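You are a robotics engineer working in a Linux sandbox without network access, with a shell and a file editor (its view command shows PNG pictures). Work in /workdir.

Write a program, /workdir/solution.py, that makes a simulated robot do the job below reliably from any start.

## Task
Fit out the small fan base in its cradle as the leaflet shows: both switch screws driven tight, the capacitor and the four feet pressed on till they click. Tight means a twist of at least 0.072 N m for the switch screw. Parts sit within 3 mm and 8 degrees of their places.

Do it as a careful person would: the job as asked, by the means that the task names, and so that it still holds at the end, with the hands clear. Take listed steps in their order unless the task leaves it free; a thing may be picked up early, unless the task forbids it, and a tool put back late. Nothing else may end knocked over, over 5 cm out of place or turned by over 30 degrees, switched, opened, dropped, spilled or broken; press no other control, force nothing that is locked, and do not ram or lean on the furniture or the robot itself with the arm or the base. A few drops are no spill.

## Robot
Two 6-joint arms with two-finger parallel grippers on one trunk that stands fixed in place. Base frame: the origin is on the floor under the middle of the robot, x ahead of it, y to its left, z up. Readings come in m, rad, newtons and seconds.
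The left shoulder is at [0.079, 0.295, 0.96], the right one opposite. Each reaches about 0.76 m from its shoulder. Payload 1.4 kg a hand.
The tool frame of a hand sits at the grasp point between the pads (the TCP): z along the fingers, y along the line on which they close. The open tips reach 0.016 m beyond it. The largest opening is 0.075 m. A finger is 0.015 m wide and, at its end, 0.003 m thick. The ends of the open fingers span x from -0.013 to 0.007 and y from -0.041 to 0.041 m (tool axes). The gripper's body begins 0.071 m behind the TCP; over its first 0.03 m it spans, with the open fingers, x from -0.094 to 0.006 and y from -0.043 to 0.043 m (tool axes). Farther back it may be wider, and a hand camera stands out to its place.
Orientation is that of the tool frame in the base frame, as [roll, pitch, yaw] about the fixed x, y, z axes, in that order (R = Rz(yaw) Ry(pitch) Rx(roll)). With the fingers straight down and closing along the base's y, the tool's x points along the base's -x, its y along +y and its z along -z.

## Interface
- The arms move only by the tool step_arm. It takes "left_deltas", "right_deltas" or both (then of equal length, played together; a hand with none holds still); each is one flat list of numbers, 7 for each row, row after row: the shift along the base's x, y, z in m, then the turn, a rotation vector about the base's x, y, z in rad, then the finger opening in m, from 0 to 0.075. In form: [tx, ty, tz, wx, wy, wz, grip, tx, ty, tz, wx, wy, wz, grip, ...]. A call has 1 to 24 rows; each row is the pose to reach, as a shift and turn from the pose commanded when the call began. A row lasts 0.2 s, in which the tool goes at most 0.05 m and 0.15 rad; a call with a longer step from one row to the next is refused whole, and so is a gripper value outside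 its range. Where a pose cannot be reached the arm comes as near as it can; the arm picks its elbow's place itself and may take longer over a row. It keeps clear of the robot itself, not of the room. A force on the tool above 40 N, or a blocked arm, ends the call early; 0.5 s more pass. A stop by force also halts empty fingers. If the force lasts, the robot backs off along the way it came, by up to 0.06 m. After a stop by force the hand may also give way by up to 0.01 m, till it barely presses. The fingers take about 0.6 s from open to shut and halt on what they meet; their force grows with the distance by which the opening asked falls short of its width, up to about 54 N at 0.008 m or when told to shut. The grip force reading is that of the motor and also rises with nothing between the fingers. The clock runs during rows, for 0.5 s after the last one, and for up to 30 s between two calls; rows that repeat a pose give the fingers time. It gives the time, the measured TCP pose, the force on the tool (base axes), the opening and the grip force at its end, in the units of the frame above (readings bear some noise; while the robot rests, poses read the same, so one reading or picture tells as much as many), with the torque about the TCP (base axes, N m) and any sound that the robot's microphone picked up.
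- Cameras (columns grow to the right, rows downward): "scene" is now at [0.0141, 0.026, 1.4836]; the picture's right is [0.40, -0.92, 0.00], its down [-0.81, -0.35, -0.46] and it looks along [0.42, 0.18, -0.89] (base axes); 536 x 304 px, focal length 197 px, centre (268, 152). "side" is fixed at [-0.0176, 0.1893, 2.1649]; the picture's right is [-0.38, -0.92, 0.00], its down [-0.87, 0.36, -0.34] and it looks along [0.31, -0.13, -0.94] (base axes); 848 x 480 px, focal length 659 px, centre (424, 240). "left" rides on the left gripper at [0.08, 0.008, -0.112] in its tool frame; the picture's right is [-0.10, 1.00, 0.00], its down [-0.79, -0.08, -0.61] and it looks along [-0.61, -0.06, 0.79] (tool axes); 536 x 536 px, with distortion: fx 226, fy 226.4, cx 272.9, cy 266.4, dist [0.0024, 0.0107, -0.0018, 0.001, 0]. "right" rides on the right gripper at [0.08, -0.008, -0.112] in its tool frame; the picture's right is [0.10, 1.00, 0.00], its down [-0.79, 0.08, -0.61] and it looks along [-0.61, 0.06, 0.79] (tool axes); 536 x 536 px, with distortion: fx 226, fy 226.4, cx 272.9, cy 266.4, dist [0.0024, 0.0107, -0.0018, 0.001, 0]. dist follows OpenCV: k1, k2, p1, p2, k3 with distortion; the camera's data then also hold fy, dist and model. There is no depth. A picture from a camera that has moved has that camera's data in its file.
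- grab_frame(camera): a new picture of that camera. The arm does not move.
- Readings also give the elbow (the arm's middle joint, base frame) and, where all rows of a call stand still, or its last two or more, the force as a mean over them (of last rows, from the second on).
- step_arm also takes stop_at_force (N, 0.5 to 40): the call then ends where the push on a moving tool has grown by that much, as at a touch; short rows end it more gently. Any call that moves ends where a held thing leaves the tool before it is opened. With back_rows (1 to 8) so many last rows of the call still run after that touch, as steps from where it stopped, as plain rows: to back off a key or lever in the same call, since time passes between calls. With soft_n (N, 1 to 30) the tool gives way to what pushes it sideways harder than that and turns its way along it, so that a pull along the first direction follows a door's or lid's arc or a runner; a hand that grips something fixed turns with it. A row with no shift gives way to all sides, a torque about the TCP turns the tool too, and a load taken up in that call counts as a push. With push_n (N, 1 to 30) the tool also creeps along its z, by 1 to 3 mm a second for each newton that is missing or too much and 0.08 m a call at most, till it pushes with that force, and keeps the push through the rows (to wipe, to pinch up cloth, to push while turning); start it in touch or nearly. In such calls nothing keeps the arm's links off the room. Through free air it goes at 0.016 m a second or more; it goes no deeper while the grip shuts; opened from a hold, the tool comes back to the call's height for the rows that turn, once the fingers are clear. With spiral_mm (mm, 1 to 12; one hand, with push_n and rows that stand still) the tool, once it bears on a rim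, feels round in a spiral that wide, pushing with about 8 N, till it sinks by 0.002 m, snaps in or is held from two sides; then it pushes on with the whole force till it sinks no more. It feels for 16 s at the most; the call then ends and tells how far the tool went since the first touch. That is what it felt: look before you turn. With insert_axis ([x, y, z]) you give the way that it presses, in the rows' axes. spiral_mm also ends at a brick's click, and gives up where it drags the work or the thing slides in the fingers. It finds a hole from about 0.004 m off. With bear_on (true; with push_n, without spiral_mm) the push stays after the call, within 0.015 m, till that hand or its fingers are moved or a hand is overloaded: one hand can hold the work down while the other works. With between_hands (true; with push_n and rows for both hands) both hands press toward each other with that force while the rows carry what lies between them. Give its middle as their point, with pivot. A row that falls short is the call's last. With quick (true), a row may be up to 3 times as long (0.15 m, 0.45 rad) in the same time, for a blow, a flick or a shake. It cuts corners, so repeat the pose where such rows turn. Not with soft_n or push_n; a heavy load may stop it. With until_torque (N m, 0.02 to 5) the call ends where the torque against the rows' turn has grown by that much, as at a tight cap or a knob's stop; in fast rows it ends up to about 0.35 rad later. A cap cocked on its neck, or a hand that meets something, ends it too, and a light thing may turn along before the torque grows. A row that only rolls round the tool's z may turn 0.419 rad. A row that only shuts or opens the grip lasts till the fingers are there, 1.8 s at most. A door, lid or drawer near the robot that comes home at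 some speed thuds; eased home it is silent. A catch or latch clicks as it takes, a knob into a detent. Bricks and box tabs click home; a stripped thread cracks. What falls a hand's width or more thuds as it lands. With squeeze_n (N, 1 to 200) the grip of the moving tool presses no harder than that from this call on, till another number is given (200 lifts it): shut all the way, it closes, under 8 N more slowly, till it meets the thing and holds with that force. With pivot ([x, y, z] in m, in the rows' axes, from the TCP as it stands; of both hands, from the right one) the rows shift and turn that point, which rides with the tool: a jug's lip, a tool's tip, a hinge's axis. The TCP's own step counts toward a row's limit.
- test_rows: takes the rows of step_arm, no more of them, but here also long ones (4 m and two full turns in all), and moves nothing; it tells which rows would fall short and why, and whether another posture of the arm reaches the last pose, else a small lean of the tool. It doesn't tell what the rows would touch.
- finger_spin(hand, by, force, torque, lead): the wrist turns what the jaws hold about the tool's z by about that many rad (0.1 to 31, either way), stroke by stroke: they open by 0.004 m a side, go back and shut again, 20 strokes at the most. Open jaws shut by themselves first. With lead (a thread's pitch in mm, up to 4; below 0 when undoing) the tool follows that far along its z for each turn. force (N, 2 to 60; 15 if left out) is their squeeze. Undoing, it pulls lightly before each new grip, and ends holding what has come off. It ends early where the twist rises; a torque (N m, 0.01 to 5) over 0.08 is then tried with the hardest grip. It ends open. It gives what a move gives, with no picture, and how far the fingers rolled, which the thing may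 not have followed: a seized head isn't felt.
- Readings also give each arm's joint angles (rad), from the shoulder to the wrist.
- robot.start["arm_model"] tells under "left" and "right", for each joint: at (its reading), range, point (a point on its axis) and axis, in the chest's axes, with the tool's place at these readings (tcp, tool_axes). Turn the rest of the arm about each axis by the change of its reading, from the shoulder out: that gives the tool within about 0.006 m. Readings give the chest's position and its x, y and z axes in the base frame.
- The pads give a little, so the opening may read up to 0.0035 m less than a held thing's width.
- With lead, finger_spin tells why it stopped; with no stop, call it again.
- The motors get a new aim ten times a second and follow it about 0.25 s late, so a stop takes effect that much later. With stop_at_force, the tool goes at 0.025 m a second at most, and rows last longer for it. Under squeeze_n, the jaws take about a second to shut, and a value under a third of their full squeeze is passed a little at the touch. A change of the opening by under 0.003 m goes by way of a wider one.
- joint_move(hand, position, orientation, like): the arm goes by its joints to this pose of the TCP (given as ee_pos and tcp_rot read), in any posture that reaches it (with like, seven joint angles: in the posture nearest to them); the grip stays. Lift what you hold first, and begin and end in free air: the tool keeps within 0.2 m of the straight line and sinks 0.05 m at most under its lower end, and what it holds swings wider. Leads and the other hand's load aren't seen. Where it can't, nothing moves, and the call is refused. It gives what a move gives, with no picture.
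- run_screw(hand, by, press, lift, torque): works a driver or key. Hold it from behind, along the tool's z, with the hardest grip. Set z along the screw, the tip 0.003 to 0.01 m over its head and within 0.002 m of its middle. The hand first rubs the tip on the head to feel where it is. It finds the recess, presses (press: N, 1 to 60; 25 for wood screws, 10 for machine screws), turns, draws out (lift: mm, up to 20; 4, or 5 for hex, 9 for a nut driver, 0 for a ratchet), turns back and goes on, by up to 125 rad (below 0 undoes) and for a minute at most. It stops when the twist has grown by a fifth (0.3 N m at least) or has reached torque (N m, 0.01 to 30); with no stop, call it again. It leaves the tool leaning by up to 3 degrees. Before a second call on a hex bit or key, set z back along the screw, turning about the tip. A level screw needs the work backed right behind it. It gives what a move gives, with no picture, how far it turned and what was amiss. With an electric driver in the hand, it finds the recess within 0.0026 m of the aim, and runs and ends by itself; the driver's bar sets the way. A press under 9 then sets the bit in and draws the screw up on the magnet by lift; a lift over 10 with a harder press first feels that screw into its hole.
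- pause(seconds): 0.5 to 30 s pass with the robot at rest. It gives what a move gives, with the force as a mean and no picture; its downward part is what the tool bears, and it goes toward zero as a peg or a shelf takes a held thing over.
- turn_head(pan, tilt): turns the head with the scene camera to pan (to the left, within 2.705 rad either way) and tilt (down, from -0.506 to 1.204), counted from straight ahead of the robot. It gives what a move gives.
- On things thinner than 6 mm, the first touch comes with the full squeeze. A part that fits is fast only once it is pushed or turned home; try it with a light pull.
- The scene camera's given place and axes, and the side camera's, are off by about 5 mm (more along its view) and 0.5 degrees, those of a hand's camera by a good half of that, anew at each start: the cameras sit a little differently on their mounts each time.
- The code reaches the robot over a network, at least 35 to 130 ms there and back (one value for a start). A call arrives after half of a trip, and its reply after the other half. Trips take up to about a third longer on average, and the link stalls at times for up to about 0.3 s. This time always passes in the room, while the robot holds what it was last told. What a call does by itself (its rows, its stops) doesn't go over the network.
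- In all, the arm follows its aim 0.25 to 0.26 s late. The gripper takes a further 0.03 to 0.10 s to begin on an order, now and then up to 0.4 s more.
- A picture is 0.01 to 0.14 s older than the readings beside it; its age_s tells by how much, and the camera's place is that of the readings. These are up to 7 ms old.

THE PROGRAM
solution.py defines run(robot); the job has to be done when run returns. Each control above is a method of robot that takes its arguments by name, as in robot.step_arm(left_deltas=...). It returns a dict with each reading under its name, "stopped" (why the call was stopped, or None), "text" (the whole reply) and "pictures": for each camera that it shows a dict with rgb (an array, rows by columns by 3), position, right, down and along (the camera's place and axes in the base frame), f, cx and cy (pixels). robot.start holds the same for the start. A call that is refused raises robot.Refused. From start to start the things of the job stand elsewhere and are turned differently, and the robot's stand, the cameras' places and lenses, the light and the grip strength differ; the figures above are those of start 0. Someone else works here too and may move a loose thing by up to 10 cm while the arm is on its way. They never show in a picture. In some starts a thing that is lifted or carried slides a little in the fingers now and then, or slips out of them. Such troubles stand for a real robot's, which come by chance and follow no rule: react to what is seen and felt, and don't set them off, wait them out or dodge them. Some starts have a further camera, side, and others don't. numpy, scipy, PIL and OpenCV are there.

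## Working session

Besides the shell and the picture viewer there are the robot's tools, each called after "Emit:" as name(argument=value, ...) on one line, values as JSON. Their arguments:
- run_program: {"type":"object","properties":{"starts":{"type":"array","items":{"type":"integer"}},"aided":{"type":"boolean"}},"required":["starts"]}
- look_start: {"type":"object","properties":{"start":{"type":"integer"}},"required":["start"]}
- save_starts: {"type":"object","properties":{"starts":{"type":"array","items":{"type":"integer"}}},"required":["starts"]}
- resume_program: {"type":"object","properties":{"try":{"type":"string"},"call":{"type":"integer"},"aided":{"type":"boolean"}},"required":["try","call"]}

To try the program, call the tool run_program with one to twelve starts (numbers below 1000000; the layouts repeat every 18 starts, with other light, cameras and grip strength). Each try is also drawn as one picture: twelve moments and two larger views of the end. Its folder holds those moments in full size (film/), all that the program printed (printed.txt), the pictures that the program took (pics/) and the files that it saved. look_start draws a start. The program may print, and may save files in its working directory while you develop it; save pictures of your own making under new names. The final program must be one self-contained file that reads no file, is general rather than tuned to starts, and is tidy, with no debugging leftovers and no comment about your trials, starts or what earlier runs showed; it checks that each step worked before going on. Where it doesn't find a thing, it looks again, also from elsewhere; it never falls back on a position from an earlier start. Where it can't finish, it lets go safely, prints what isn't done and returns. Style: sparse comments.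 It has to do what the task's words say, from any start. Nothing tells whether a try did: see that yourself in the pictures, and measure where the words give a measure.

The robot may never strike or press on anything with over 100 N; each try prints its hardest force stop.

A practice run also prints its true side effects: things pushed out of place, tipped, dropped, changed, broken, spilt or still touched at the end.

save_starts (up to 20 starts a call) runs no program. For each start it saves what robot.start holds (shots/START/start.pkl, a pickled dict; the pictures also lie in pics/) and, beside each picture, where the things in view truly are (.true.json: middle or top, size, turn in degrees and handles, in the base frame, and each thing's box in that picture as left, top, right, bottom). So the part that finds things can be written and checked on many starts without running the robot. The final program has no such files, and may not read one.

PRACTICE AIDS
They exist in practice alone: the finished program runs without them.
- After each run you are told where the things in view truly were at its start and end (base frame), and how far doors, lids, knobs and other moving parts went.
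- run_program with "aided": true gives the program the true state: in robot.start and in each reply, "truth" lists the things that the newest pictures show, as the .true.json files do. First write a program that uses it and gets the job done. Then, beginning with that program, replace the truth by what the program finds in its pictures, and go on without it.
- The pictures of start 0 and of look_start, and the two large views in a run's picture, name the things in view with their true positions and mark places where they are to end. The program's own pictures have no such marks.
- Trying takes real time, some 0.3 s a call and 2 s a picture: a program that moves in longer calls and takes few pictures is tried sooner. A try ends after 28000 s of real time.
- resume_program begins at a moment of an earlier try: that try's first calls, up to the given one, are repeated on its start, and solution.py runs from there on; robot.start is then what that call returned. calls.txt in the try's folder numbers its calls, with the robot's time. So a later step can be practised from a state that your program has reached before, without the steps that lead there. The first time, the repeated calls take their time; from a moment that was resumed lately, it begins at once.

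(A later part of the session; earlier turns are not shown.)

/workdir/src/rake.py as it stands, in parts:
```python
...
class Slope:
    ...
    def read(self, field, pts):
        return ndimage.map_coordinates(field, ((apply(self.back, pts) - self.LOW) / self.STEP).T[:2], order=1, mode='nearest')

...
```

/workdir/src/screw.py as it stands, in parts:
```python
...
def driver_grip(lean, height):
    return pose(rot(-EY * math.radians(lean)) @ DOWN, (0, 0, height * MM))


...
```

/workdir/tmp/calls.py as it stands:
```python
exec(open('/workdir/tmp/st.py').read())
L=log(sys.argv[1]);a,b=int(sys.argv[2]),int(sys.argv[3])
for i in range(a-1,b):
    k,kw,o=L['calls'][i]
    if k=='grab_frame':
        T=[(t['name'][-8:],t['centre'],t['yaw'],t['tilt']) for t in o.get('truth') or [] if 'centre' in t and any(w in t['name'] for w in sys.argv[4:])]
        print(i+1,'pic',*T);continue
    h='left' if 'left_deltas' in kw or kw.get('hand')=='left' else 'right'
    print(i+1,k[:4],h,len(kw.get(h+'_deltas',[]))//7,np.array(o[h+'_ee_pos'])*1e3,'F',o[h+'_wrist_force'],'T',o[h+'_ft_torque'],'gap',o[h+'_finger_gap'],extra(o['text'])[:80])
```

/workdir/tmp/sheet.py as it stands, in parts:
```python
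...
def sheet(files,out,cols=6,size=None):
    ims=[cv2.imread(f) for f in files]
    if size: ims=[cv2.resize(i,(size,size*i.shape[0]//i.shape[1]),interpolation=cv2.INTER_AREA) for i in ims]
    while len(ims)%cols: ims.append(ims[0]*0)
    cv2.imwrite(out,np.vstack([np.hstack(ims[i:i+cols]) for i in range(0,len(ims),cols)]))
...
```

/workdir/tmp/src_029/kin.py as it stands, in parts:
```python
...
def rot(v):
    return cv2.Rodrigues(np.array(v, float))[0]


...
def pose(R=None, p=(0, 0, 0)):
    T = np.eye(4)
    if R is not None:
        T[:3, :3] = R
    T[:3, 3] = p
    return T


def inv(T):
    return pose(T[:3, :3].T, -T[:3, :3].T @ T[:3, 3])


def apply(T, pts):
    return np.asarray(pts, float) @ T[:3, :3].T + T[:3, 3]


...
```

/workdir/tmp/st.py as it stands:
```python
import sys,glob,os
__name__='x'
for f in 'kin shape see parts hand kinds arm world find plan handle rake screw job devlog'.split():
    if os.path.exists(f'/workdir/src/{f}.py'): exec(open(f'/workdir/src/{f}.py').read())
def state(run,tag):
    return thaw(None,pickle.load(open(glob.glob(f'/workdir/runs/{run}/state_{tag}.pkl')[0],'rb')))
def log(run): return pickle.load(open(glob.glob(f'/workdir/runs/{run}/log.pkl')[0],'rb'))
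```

```bash
cd /workdir; awk '$1>=138 && $1<=330' runs/032_start121/log.txt | cut -c1-190 | grep -v "^[0-9]* [0-9]*s  [a-z]" | head -50; python tmp/calls.py 032_start121 155 162 switch | cut -c1-170
```

```text
138 282s search [('yellow key', 0, 7.4)] missing []
138 282s raked yellow key 0 [ 25.9 156.6] [0.64 0.29 0.75] [([0.641, 0.296, 0.753], -103.0, 0)]
138 282s stroke weight right cost -7.9 [-119.1   60.  -180.     8.6    0.1    0.   -80.3] ['weight', 'screw']
147 301s set down [-2.2  1.   0.9] [ 0.4  -0.04  0.75] [([0.409, -0.038, 0.751], 31.0, 0)]
152 319s confirm switch share 0.87 presence 0.99 base 0.00 [-0.1  3.3 -0.8]
159 325s   !! step_arm stopped in row 3 (right hand): the force on the tool passed its limit at 40 N (the readings are from after the stop); the commanded pose is now the measured one
167 330s   !! step_arm stopped in row 2 (right hand): the force on the tool passed its limit at 40 N (the readings are from after the stop); the commanded pose is now the measured one
171 333s   !! step_arm stopped in row 3 (right hand): the force on the tool passed its limit at 40 N (the readings are from after the stop); the commanded pose is now the measured one
185 342s   !! step_arm stopped in row 1 (right hand): the force on the tool passed its limit at 40 N (the readings are from after the stop); the commanded pose is now the measured one
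186 342s take switch right q2 0.49 slack 24 room 5 off 14.3 n 15 [ 0.1 -0.8 20.  -0.7 12.   1.4] gap 50.8 of 27.3 share 0.18 base 0.00
188 345s   !! step_arm stopped in row 6 (right hand): the force on the tool passed its limit at 40 N (the readings are from after the stop); the commanded pose is now the measured one
188 345s move switch left cost 3.0 tilt 6 0 0.0 
193 365s confirm switch share 0.23 presence 0.91 base 0.00 [-1.  -4.9 -2.7]
193 365s search [] missing ['switch']
197 381s search [] missing ['switch']
200 391s search [] missing ['switch']
202 393s search [] missing []
202 393s move switch left cost 3.1 tilt 6 0 0.0 
204 398s confirm switch share 0.99 presence 0.99 base 0.00 [ 0.  -0.1  1.4]
217 408s take switch left q2 1.04 slack 24 room 9 off 6.9 n 5 [ -0.8   7.6   5.7   4.1 -37.2  13.5] gap 50.9 of 27.3 share 0.96 base 0.00
219 411s move switch right cost 5.2 tilt 29 0 0.0 
223 425s confirm switch share 0.94 presence 0.95 base 0.53 [-0.7  1.8 -0.9]
247 442s take switch right q2 2.03 slack 24 room 9 off 2.7 n 10 [ -3.2  -0.1  -2.1  11.1 -33.8  -0.8] gap 0.0 of 27.3 share 0.32 base 0.00
249 445s move switch left cost 5.2 tilt 29 0 0.0 
253 460s confirm switch share 0.96 presence 0.95 base 0.44 [ 0.5 -5.3  0.9]
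276 476s take switch left q2 1.34 slack 24 room 9 off 3.0 n 10 [  1.4   3.9   0.5  20.8 -16.2   9.6] gap 50.9 of 27.3 share 0.87 base 0.00
278 479s move switch left cost 5.4 tilt 19 0 0.0 
281 490s confirm switch share 0.97 presence 0.99 base 0.00 [-0.85 -0.99  0.75]
298 502s take switch left q2 1.08 slack 24 room 8 off 5.6 n 7 [  6.9  -5.1   1.2 -19.9 -13.2  19.2] gap 50.9 of 27.3 share 0.96 base 0.00
300 504s stroke weight right cost -7.9 [-119.1   60.  -180.     8.6    0.1    0.   -80.3] ['weight', 'screw']
300 504s move switch left cost 6.1 tilt 29 0 0.0 
302 512s confirm switch share 0.85 presence 0.99 base 0.00 [1.4 1.7 0.6]
322 526s take switch left q2 1.46 slack 24 room 6 off 8.1 n 8 [  0.7  -8.3   8.1 -35.  -21.8  44.5] gap 50.9 of 27.3 share 0.89 base 0.00
324 529s move switch left cost 7.2 tilt 25 0 0.0 
327 540s confirm switch share 0.94 presence 0.99 base 0.00 [-3.1  0.8  0.7]
155 step right 3 [447.9  10.2 762.7] F [-22.7, -18.8, 2.9] T [0.39, -0.17, -0.02] gap 0.0508 
156 pic ('o switch', [0.409, -0.038, 0.751], 31.0, 0)
157 step right 3 [445.8   7.2 762.6] F [4.5, 3.7, -0.8] T [0.02, -0.01, 0.04] gap 0.0509 
158 pic ('o switch', [0.409, -0.038, 0.751], 31.0, 0)
159 step right 3 [453.7  13.1 770.5] F [6.6, 5.4, -0.1] T [0.04, 0.1, 0.01] gap 0.0508 stopped in row 3 (right hand): the force on the tool passed its limit at 40 N (t
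160 pic ('o switch', [0.409, -0.038, 0.751], 31.0, 0)
161 step right 3 [456.9  15.2 794.3] F [-9.0, -7.4, -0.2] T [0.04, -0.01, 0.0] gap 0.0509 
162 pic ('o switch', [0.409, -0.038, 0.751], 31.0, 0)
```

```bash
cd /workdir; awk '$1>=389' runs/032_start112/log.txt | cut -c1-175 | grep -v "slide\|block \|point\|  depth" | head -60; python tmp/calls.py 032_start112 538 545 base driver | cut -c1-250
```

```text
389 538s check screw share 0.84 n 38 base 0.81 [ -0.1  -0.1   0.7   3.1 -12.3   0. ] TRUE [-14, 15, 0] tilt 0
389 538s STEP 6 real 95 s
389 538s CHECKPOINT 6
389 538s direct left 63.0 0.1 [-35.3 -45.3]
394 552s   sight share 0.89 n 89 lean [56.9  6.6] tip z 745.0 [([0.596, -0.139, 0.811], -90.0, 1)]
396 556s   sight share 0.96 n 98 lean [32.5  2. ] tip z 744.8 [([0.596, -0.139, 0.811], -90.0, 1)]
398 559s   sight share 0.32 n 100 lean [35.3  4.7] tip z 744.9 [([0.596, -0.139, 0.811], -90.0, 1)]
398 559s   sight share 0.45 n 96 lean [-21.8  73. ] tip z 743.8 [([0.596, -0.139, 0.811], -90.0, 1)]
400 561s   sight share 0.92 n 100 lean [-16.7  49.3] tip z 746.1 [([0.596, -0.139, 0.811], -90.0, 1)]
402 562s   sight share 0.88 n 100 lean [-10.6  40. ] tip z 745.6 [([0.596, -0.139, 0.811], -90.0, 1)]
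404 564s   sight share 0.52 n 102 lean [-12.5  47.8] tip z 745.7 [([0.596, -0.139, 0.811], -90.0, 1)]
406 565s   sight share 0.83 n 100 lean [-1.7 30.6] tip z 744.9 [([0.596, -0.139, 0.811], -90.0, 1)]
408 567s   sight share 0.85 n 102 lean [ 1.6 30.3] tip z 744.5 [([0.596, -0.139, 0.811], -90.0, 1)]
410 568s   sight share 0.88 n 102 lean [ 5.1 27.3] tip z 744.1 [([0.596, -0.139, 0.811], -90.0, 1)]
411 570s take driver left off 1.0 gap 22.1 [([0.595, -0.14, 0.812], -90.0, 1)]
414 572s   in hand share 0.74 [ 0.   0.3  0.   3.6  0.2 -0. ] grip [ 2.1  0.   1.8 -0.  -9.7  0. ] [([0.593, -0.138, 0.851], -90.0, 1)]
476 623s  dip 0 [0.82 0.62 0.03] aside [0. 0.]
482 632s  end 0 [ 3.  -0.1 -3.1] sunk 3.1 felt [0.08, 0.12, 0.09, 0.12, 0.09] lean 62 [(0.797, 142.0)]
499 647s  dip 1 [ 0.3  0.2 -1.8] aside [0. 0.]
505 655s  end 1 [ 0.9  0.2 -3.4] sunk 3.3 felt [0.12, 0.1, 0.12, 0.08, 0.08] lean 64 [(0.797, 46.0)]
520 670s  dip 2 [ 0.1 -0.1 -1.6] aside [0. 0.]
526 678s  end 2 [ 0.3  0.1 -3.7] sunk 3.2 felt [0.08, 0.11, 0.1, 0.1, 0.03] lean 64 [(0.796, -45.0)]
535 688s  dip 3 [ 0.4  0.  -1.7] aside [0. 0.]
541 696s  end 3 [ 0.6 -0.  -3.7] sunk 3.0 felt [0.09, 0.1, 0.13, 0.12, 0.07] lean 65 [(0.796, -136.0)]
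543 702s   !! step_arm stopped in row 12 (left hand): the arm was blocked; the commanded pose is now the measured one
543 702s not arrived [  6.   32.3 -26.2  18.8  -4.   -7.1]
561 719s   !! step_arm heard: thud
562 722s stood deep 90.1 yaw off home -0 []
562 722s STEP D real 453 s
562 722s CHECKPOINT D
538 step left 5 [492.3  84.4 880.5] F [-6.2, 1.9, 4.3] T [0.04, 0.01, 0.13] gap 0.022 
539 step left 5 [493.4  81.2 881.9] F [-5.4, 0.5, 4.4] T [0.09, 0.03, 0.12] gap 0.022 
540 step left 6 [492.   78.5 885.8] F [-7.8, 0.4, 4.3] T [0.08, 0.02, 0.07] gap 0.022 
541 pic ('se plate', [0.553, 0.364, 0.758], 1.0, 0) ('ewdriver', [0.482, 0.08, 0.867], -135.0, 0)
542 step left 3 [491.5  77.9 896.6] F [3.4, 0.7, -2.7] T [-0.02, 0.02, -0.04] gap 0.022 
543 step left 12 [ 611.9 -144.9  885.8] F [4.4, -3.1, 0.4] T [-0.08, -0.06, 0.0] gap 0.022 stopped in row 12 (left hand): the arm was blocked; the commanded pose is now th
544 join left 0 [ 611.6 -143.8  880.1] F [6.7, -5.3, 0.8] T [0.02, 0.06, -0.01] gap 0.022 
545 step left 2 [ 615.6 -141.3  900.1] F [6.7, -5.7, -1.5] T [0.03, 0.01, -0.08] gap 0.022 
```

```bash
cd /workdir; awk '$1>=543' runs/032_start112/log.txt | cut -c1-175; python tmp/calls.py 032_start112 544 565 base driver | cut -c1-200; ls runs/032_start112/pics | grep png | tail -9 | tr '\n' ' '; python - <<'E'
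import cv2,numpy as np,glob
f=sorted(glob.glob('runs/032_start112/pics/*.png'))[-9:]
im=[cv2.resize(cv2.imread(x)[::-1,::-1],(400,400)) for x in f[:8]]
cv2.imwrite('tmp/sheet.png',np.vstack([np.hstack(im[:4]),np.hstack(im[4:])]))
E
```

```text
543 702s   !! step_arm stopped in row 12 (left hand): the arm was blocked; the commanded pose is now the measured one
543 702s not arrived [  6.   32.3 -26.2  18.8  -4.   -7.1]
546 704s   block share 0.00 n 82 base 0.00 [0. 0. 0.]
548 705s   block share 0.01 n 118 base 0.00 [-0.06 -0.12  0.  ]
550 706s   block share 0.00 n 153 base 0.00 [0.05 0.01 0.01]
552 708s   block share 0.00 n 153 base 0.00 [-0. -0.  0.]
554 709s   block share 0.00 n 144 base 0.00 [-0.  0. -0.]
554 709s  point 0.5 n 3 q2 0.71 [ 1.  -0.7  4.9]
557 713s   block share 0.17 n 242 base 0.00 [-0.6 -3.   1.7]
557 713s   depth [ -5.1   7.7 -32.9] [([0.594, -0.135, 0.817], -91.0, 2)]
559 715s   block share 0.19 n 189 base 0.00 [ 0.37 -0.33 -0.52]
559 715s   depth [-18.6  16.1 -90.1] [([0.61, -0.146, 0.834], -91.0, 1)]
561 719s   !! step_arm heard: thud
562 722s stood deep 90.1 yaw off home -0 []
562 722s STEP D real 453 s
562 722s CHECKPOINT D
544 join left 0 [ 611.6 -143.8  880.1] F [6.7, -5.3, 0.8] T [0.02, 0.06, -0.01] gap 0.022 
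545 step left 2 [ 615.6 -141.3  900.1] F [6.7, -5.7, -1.5] T [0.03, 0.01, -0.08] gap 0.022 
546 pic ('se plate', [0.553, 0.364, 0.758], 1.0, 0) ('ewdriver', [0.592, -0.138, 0.875], -91.0, 1)
547 step left 4 [ 610.2 -138.6  889.5] F [-5.7, 4.2, 0.2] T [0.06, 0.08, -0.06] gap 0.022 
548 pic ('se plate', [0.553, 0.364, 0.758], 1.0, 0) ('ewdriver', [0.587, -0.134, 0.857], -91.0, 1)
549 step left 3 [ 609.9 -138.5  874. ] F [0.9, -1.1, -2.0] T [-0.02, -0.04, 0.02] gap 0.022 
550 pic ('se plate', [0.553, 0.364, 0.758], 1.0, 0) ('ewdriver', [0.593, -0.138, 0.854], -91.0, 1)
551 step left 3 [ 610.8 -140.1  871.4] F [3.7, -3.3, -0.6] T [-0.04, 0.0, -0.03] gap 0.022 
552 pic ('se plate', [0.553, 0.364, 0.758], 1.0, 0) ('ewdriver', [0.595, -0.14, 0.851], -91.0, 1)
553 step left 3 [ 613.6 -141.9  873.2] F [1.5, -2.2, -1.0] T [-0.04, -0.01, -0.04] gap 0.022 
554 pic ('se plate', [0.553, 0.364, 0.758], 1.0, 0) ('ewdriver', [0.599, -0.141, 0.854], -91.0, 2)
555 step left 3 [ 611.  -140.2  848.7] F [-1.3, 2.1, 1.8] T [0.03, -0.03, 0.0] gap 0.022 
556 step left 9 [ 612.1 -136.1  837.4] F [-1.1, 0.1, -0.1] T [-0.03, -0.08, 0.04] gap 0.022 
557 pic ('se plate', [0.553, 0.364, 0.758], 1.0, 0) ('ewdriver', [0.594, -0.135, 0.817], -91.0, 2)
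558 step left 9 [ 602.4 -130.4  782.1] F [3.0, -1.5, -2.5] T [0.07, 0.06, 0.0] gap 0.022 
559 pic ('se plate', [0.553, 0.364, 0.758], 1.0, 0) ('ewdriver', [0.61, -0.146, 0.834], -91.0, 1)
560 step left 5 [ 610.7 -136.7  798.3] F [4.7, -3.4, 0.2] T [0.01, 0.04, -0.02] gap 0.022 
561 step left 2 [ 609.6 -136.   797.3] F [-2.6, 2.7, 0.4] T [-0.03, -0.07, 0.03] gap 0.075 heard: thud
562 step left 14 [ 586.4 -112.8  867.2] F [4.0, -2.3, 0.2] T [-0.01, -0.14, -0.11] gap 0.075 
563 step left 24 [ 457.3  504.6 1045.9] F [5.3, 2.5, 2.7] T [0.01, -0.09, 0.06] gap 0.075 
564 step left 7 [ 237.2  547.8 1082.5] F [1.9, 3.0, 3.0] T [0.09, -0.03, 0.08] gap 0.075 
580_left.png 586_left.png 591_left.png 593_left.png 595_left.png 597_left.png 599_left.png 602_left.png 604_left.png Traceback (most recent call last):
  File "/workdir/tmp/calls.py", line 4, in <module>
    k,kw,o=L['calls'][i]
           ~~~~~~~~~~^^^
IndexError: list index out of range
```

View /workdir/tmp/sheet.png

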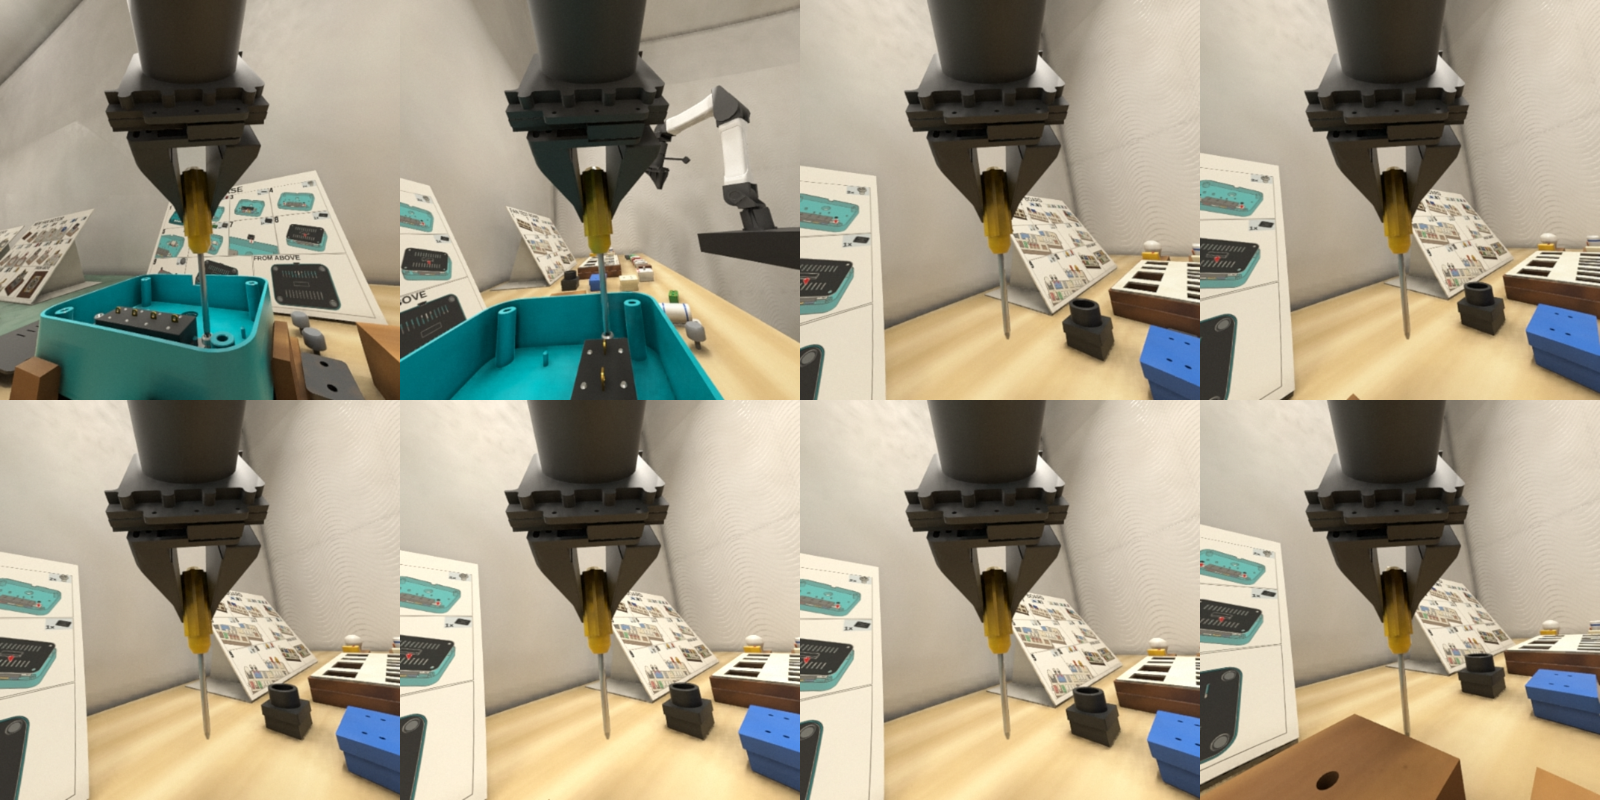

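```bash
cd /workdir; cat > tmp/g.py <<'E'
exec(open('/workdir/tmp/st.py').read())
W=state('032_start112','6');L=log('032_start112');a=W.arms[0]
def T_of(o): return pose(Rotation.from_euler('xyz',o['left_tcp_rot']).as_matrix(),o['left_ee_pos'])
held=inv(driver_grip(63,100))
for n in (412,413,415,543,563):
    k,kw,o=L['calls'][n-1]
    if k!='step_arm': print(n,k);continue
    p=next(c[2] for c in L['calls'][n-2::-1] if 'left_ee_pos' in c[2]);T0=T_of(p);R=np.reshape(kw['left_deltas'],(-1,7));end=T_of(o)
    Ts=[pose(rot(r[3:6])@T0[:3,:3],T0[:3,3]+r[:3]) for r in R]
    print(n,'start tip',apply(inv(W.base),(T0@held)[:3,3])*1e3,'end',apply(inv(W.base),(end@held)[:3,3])*1e3,o['left_joint angles'])
    print(np.round([apply(inv(W.base),(T@(held if n<563 else a.lens))[:3,3])*1e3 for T in Ts[:14]]).astype(int).tolist())
E
python tmp/g.py; ls runs/032_start112/film
```

```text
412 grab_frame
413 start tip [  87.8 -255.    -8.8] end [  83.  -250.6   20.5] [0.682, 1.332, 0.0, 0.456, 0.365, 1.599, -0.038]
[[94, -259, 32], [93, -259, 43], [93, -258, 54], [91, -257, 58], [89, -255, 52], [85, -252, 38], [85, -252, 38]]
415 start tip [  83.  -250.6   20.5] end [-71.8  92.6  77.7] [0.511, 0.401, 0.0, 1.82, 0.508, 2.59, 0.913]
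[[81, -234, 26], [78, -217, 31], [71, -192, 43], [63, -165, 55], [53, -139, 67], [42, -111, 79], [30, -83, 91], [17, -54, 102], [3, -25, 113], [-12, 5, 124], [-28, 36, 135], [-44, 66, 145], [-62, 97, 155], [-60, 93, 126]]
543 start tip [-43.3 -44.4  56.8] end [  87.2 -258.2   46.2] [0.689, 1.285, 0.0, 0.478, 0.346, 1.607, -0.038]
[[-43, -44, 96], [-46, -43, 136], [-31, -52, 116], [-15, -62, 96], [12, -84, 82], [35, -112, 68], [55, -145, 56], [69, -182, 45], [79, -222, 36], [81, -243, 32], [83, -264, 28], [83, -264, 28]]
563 start tip [  66.5 -227.    27.6] end [-117.7  361.1  213.7] [-0.468, 0.215, 0.0, 1.438, 0.787, 1.593, 0.0]
[[-25, -128, 127], [-9, -110, 145], [-5, -89, 154], [0, -68, 162], [2, -46, 171], [4, -25, 180], [3, -4, 188], [3, 17, 197], [0, 38, 205], [-2, 58, 214], [-7, 78, 222], [-11, 98, 230], [-18, 117, 238], [-25, 135, 246]]
00_0s.png
01_23s.png
02_51s.png
03_95s.png
04_138s.png
05_176s.png
06_226s.png
07_283s.png
08_359s.png
09_504s.png
10_621s.png
11_729s.png
```

View /workdir/runs/032_start112/film.png

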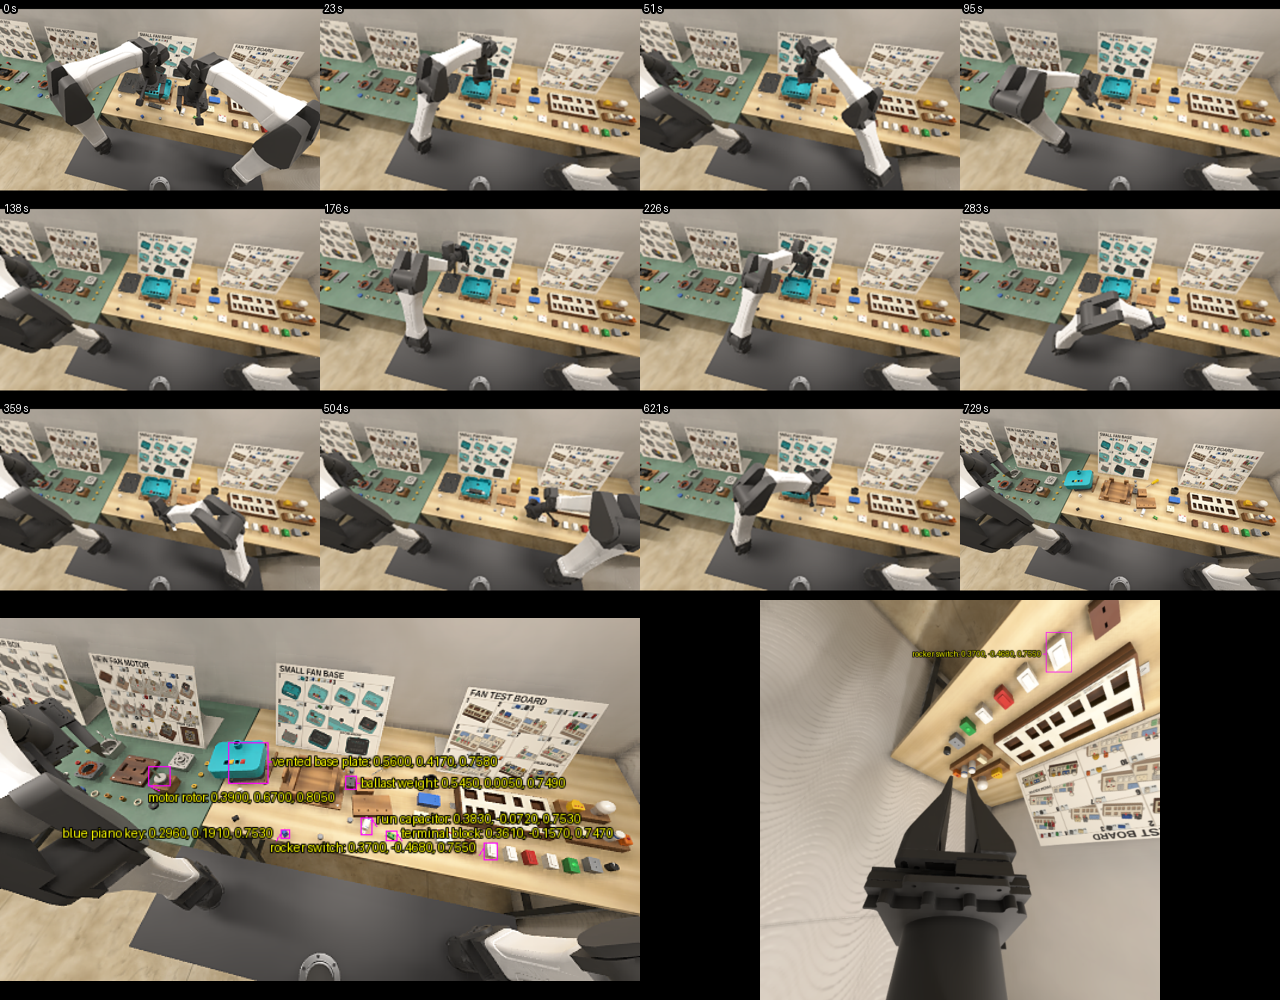

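```bash
cd /workdir; sed -n '/def ik/,$p' src/kin.py; echo; awk '$1>=182 && $1<=226' runs/032_start114/log.txt | cut -c1-170 | grep -v "search \[\] missing"; echo; awk '$1>=46 && $1<=133' runs/032_start119/log.txt | cut -c1-170 | grep -v "search \[\] missing\|stroke"
```

```text
    def ik(self, T):
        """Elbow-up joint angles for tool poses, and the room left to the nearest limit (below 0: out of reach)."""
        R = T[..., :3, :3]
        W = R @ self.wrist_in_tool + T[..., :3, 3] - self.P[0]
        az = np.arctan2(W[..., 1], W[..., 0])
        cos, sin = np.cos(az)[..., None], np.sin(az)[..., None]
        ahead, aside, up = cos * R[..., 0, :] + sin * R[..., 1, :], cos * R[..., 1, :] - sin * R[..., 0, :], R[..., 2, :]
        pitch = np.arctan2(ahead[..., 2], up[..., 2]) % (2 * math.pi)
        upper, fore = self.P[2] - self.P[1], self.P[3] - self.P[2]
        a, b, c = upper[2], math.hypot(fore[0], fore[2]), self.P[4, 2] - self.P[3, 2]
        r = np.hypot(W[..., 0], W[..., 1]) - (self.P[1, 0] - self.P[0, 0]) - c * np.sin(pitch)
        h = W[..., 2] + self.P[0, 2] - self.P[1, 2] - c * np.cos(pitch)
        d = np.hypot(r, h)
        bend = np.arccos(np.clip((d * d - a * a - b * b) / (2 * a * b), -1, 1))
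        shoulder = np.arctan2(r, h) - np.arctan2(b * np.sin(bend), a + b * np.cos(bend))
        elbow = bend - math.atan2(fore[0], fore[2])
        S = (np.cos(pitch)[..., None] * ahead - np.sin(pitch)[..., None] * up) @ self.home[:3, :3].T
        swing = np.arccos(np.clip(-self.side * aside[..., 2], -1, 1))
        q = np.stack([az * self.A[0, 2], shoulder, elbow, pitch - shoulder - elbow, swing, np.arctan2(S[..., 2], S[..., 0])], -1)
        return q, np.minimum(np.minimum(q - self.lo, self.hi - q).min(-1), (a + b - d) * 20)

182 321s set down [ 9.6 20.6 21.6] [ 0.35 -0.1   0.75] [([0.357, -0.109, 0.751], 79.0, 0)]
182 321s STEP K real 394 s
182 321s CHECKPOINT K
182 321s move switch left cost 0.8 tilt 12 None 0.0 
186 333s confirm switch share 0.31 presence 0.74 base 0.00 [ 3.9 -0.9  0.4]
225 415s EXC the switch is not to be found
225 415s STEP 4 real 104 s
225 415s CHECKPOINT 4
225 415s move screw right cost 2.5 tilt 24 None 0.0 

46 88s search [('red key', 0, 8.3), ('white key', 0, 6.9), ('screw', 0, 6.2), ('driver', 0, 2.9)] missing []
46 88s screw ways 0 score 85 lead 6.6 [0. 0. 1.] [([0.291, 0.157, 0.748], 52.0, 0)]
46 88s screw ways 0 score 92 lead 13.9 [0. 0. 1.] [([0.291, 0.157, 0.748], 52.0, 0)]
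46 88s CHECKPOINT survey
50 106s confirm switch share 0.84 presence 0.99 base 0.89 [-0.58 -0.03  0.09]
61 114s take switch left q2 1.46 slack 9 room 4 off 0.8 n 3 [ 0.6 -0.5 -0.8 -5.4 -6.5 -0.8] gap 26.9 of 27.3 share 0.77 base 0.00
63 115s gauge share 0.81 n 200 base 0.85 [0.  0.3 0.1 7.8 0.7 5.1]
64 119s   !! step_arm stopped in row 10 (left hand): the held thing left the tool; the commanded pose is now the measured one
64 119s DROPPED
76 133s search [('switch', 2, 1.9)] missing []
78 135s search [('switch', 2, 2.6)] missing []
78 135s STEP K real 90 s
78 135s CHECKPOINT K
78 135s move foot left cost 2.4 tilt 27 None 0.0 rough
83 156s confirm foot share 0.93 presence 1.00 base 0.97 [-0.53  0.23 -0.16]
111 181s take foot left q2 0.49 slack 24 room 7 off 0.7 n 10 [-0.7 -0.3  0.4  1.7 11.7 -6.1] gap 18.1 of 20.2 share 0.00 base 0.71
113 183s gauge pinched share 0.87 n 69 turn [ 45.7   0.  -22.2] [-1.7  0.2  2.2 10.5 41.1 -6.3]
125 199s   !! step_arm heard: thud
126 200s   !! step_arm heard: thud
126 200s set down [ 28.2 -36.7 131.7] [ 0.32 -0.03  0.75] [([0.325, -0.044, 0.75], -65.0, 90)]
127 205s not arrived [  17.2   24.4 -163.   108.7  -18.4   43.3]
131 211s search [('foot', 0, 0.7)] missing []
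133 213s search [('foot', 3, 0.4)] missing []
133 213s STEP B real 115 s
133 213s CHECKPOINT B
133 213s move plate left cost 0.5 tilt 6 None 0.0 
```

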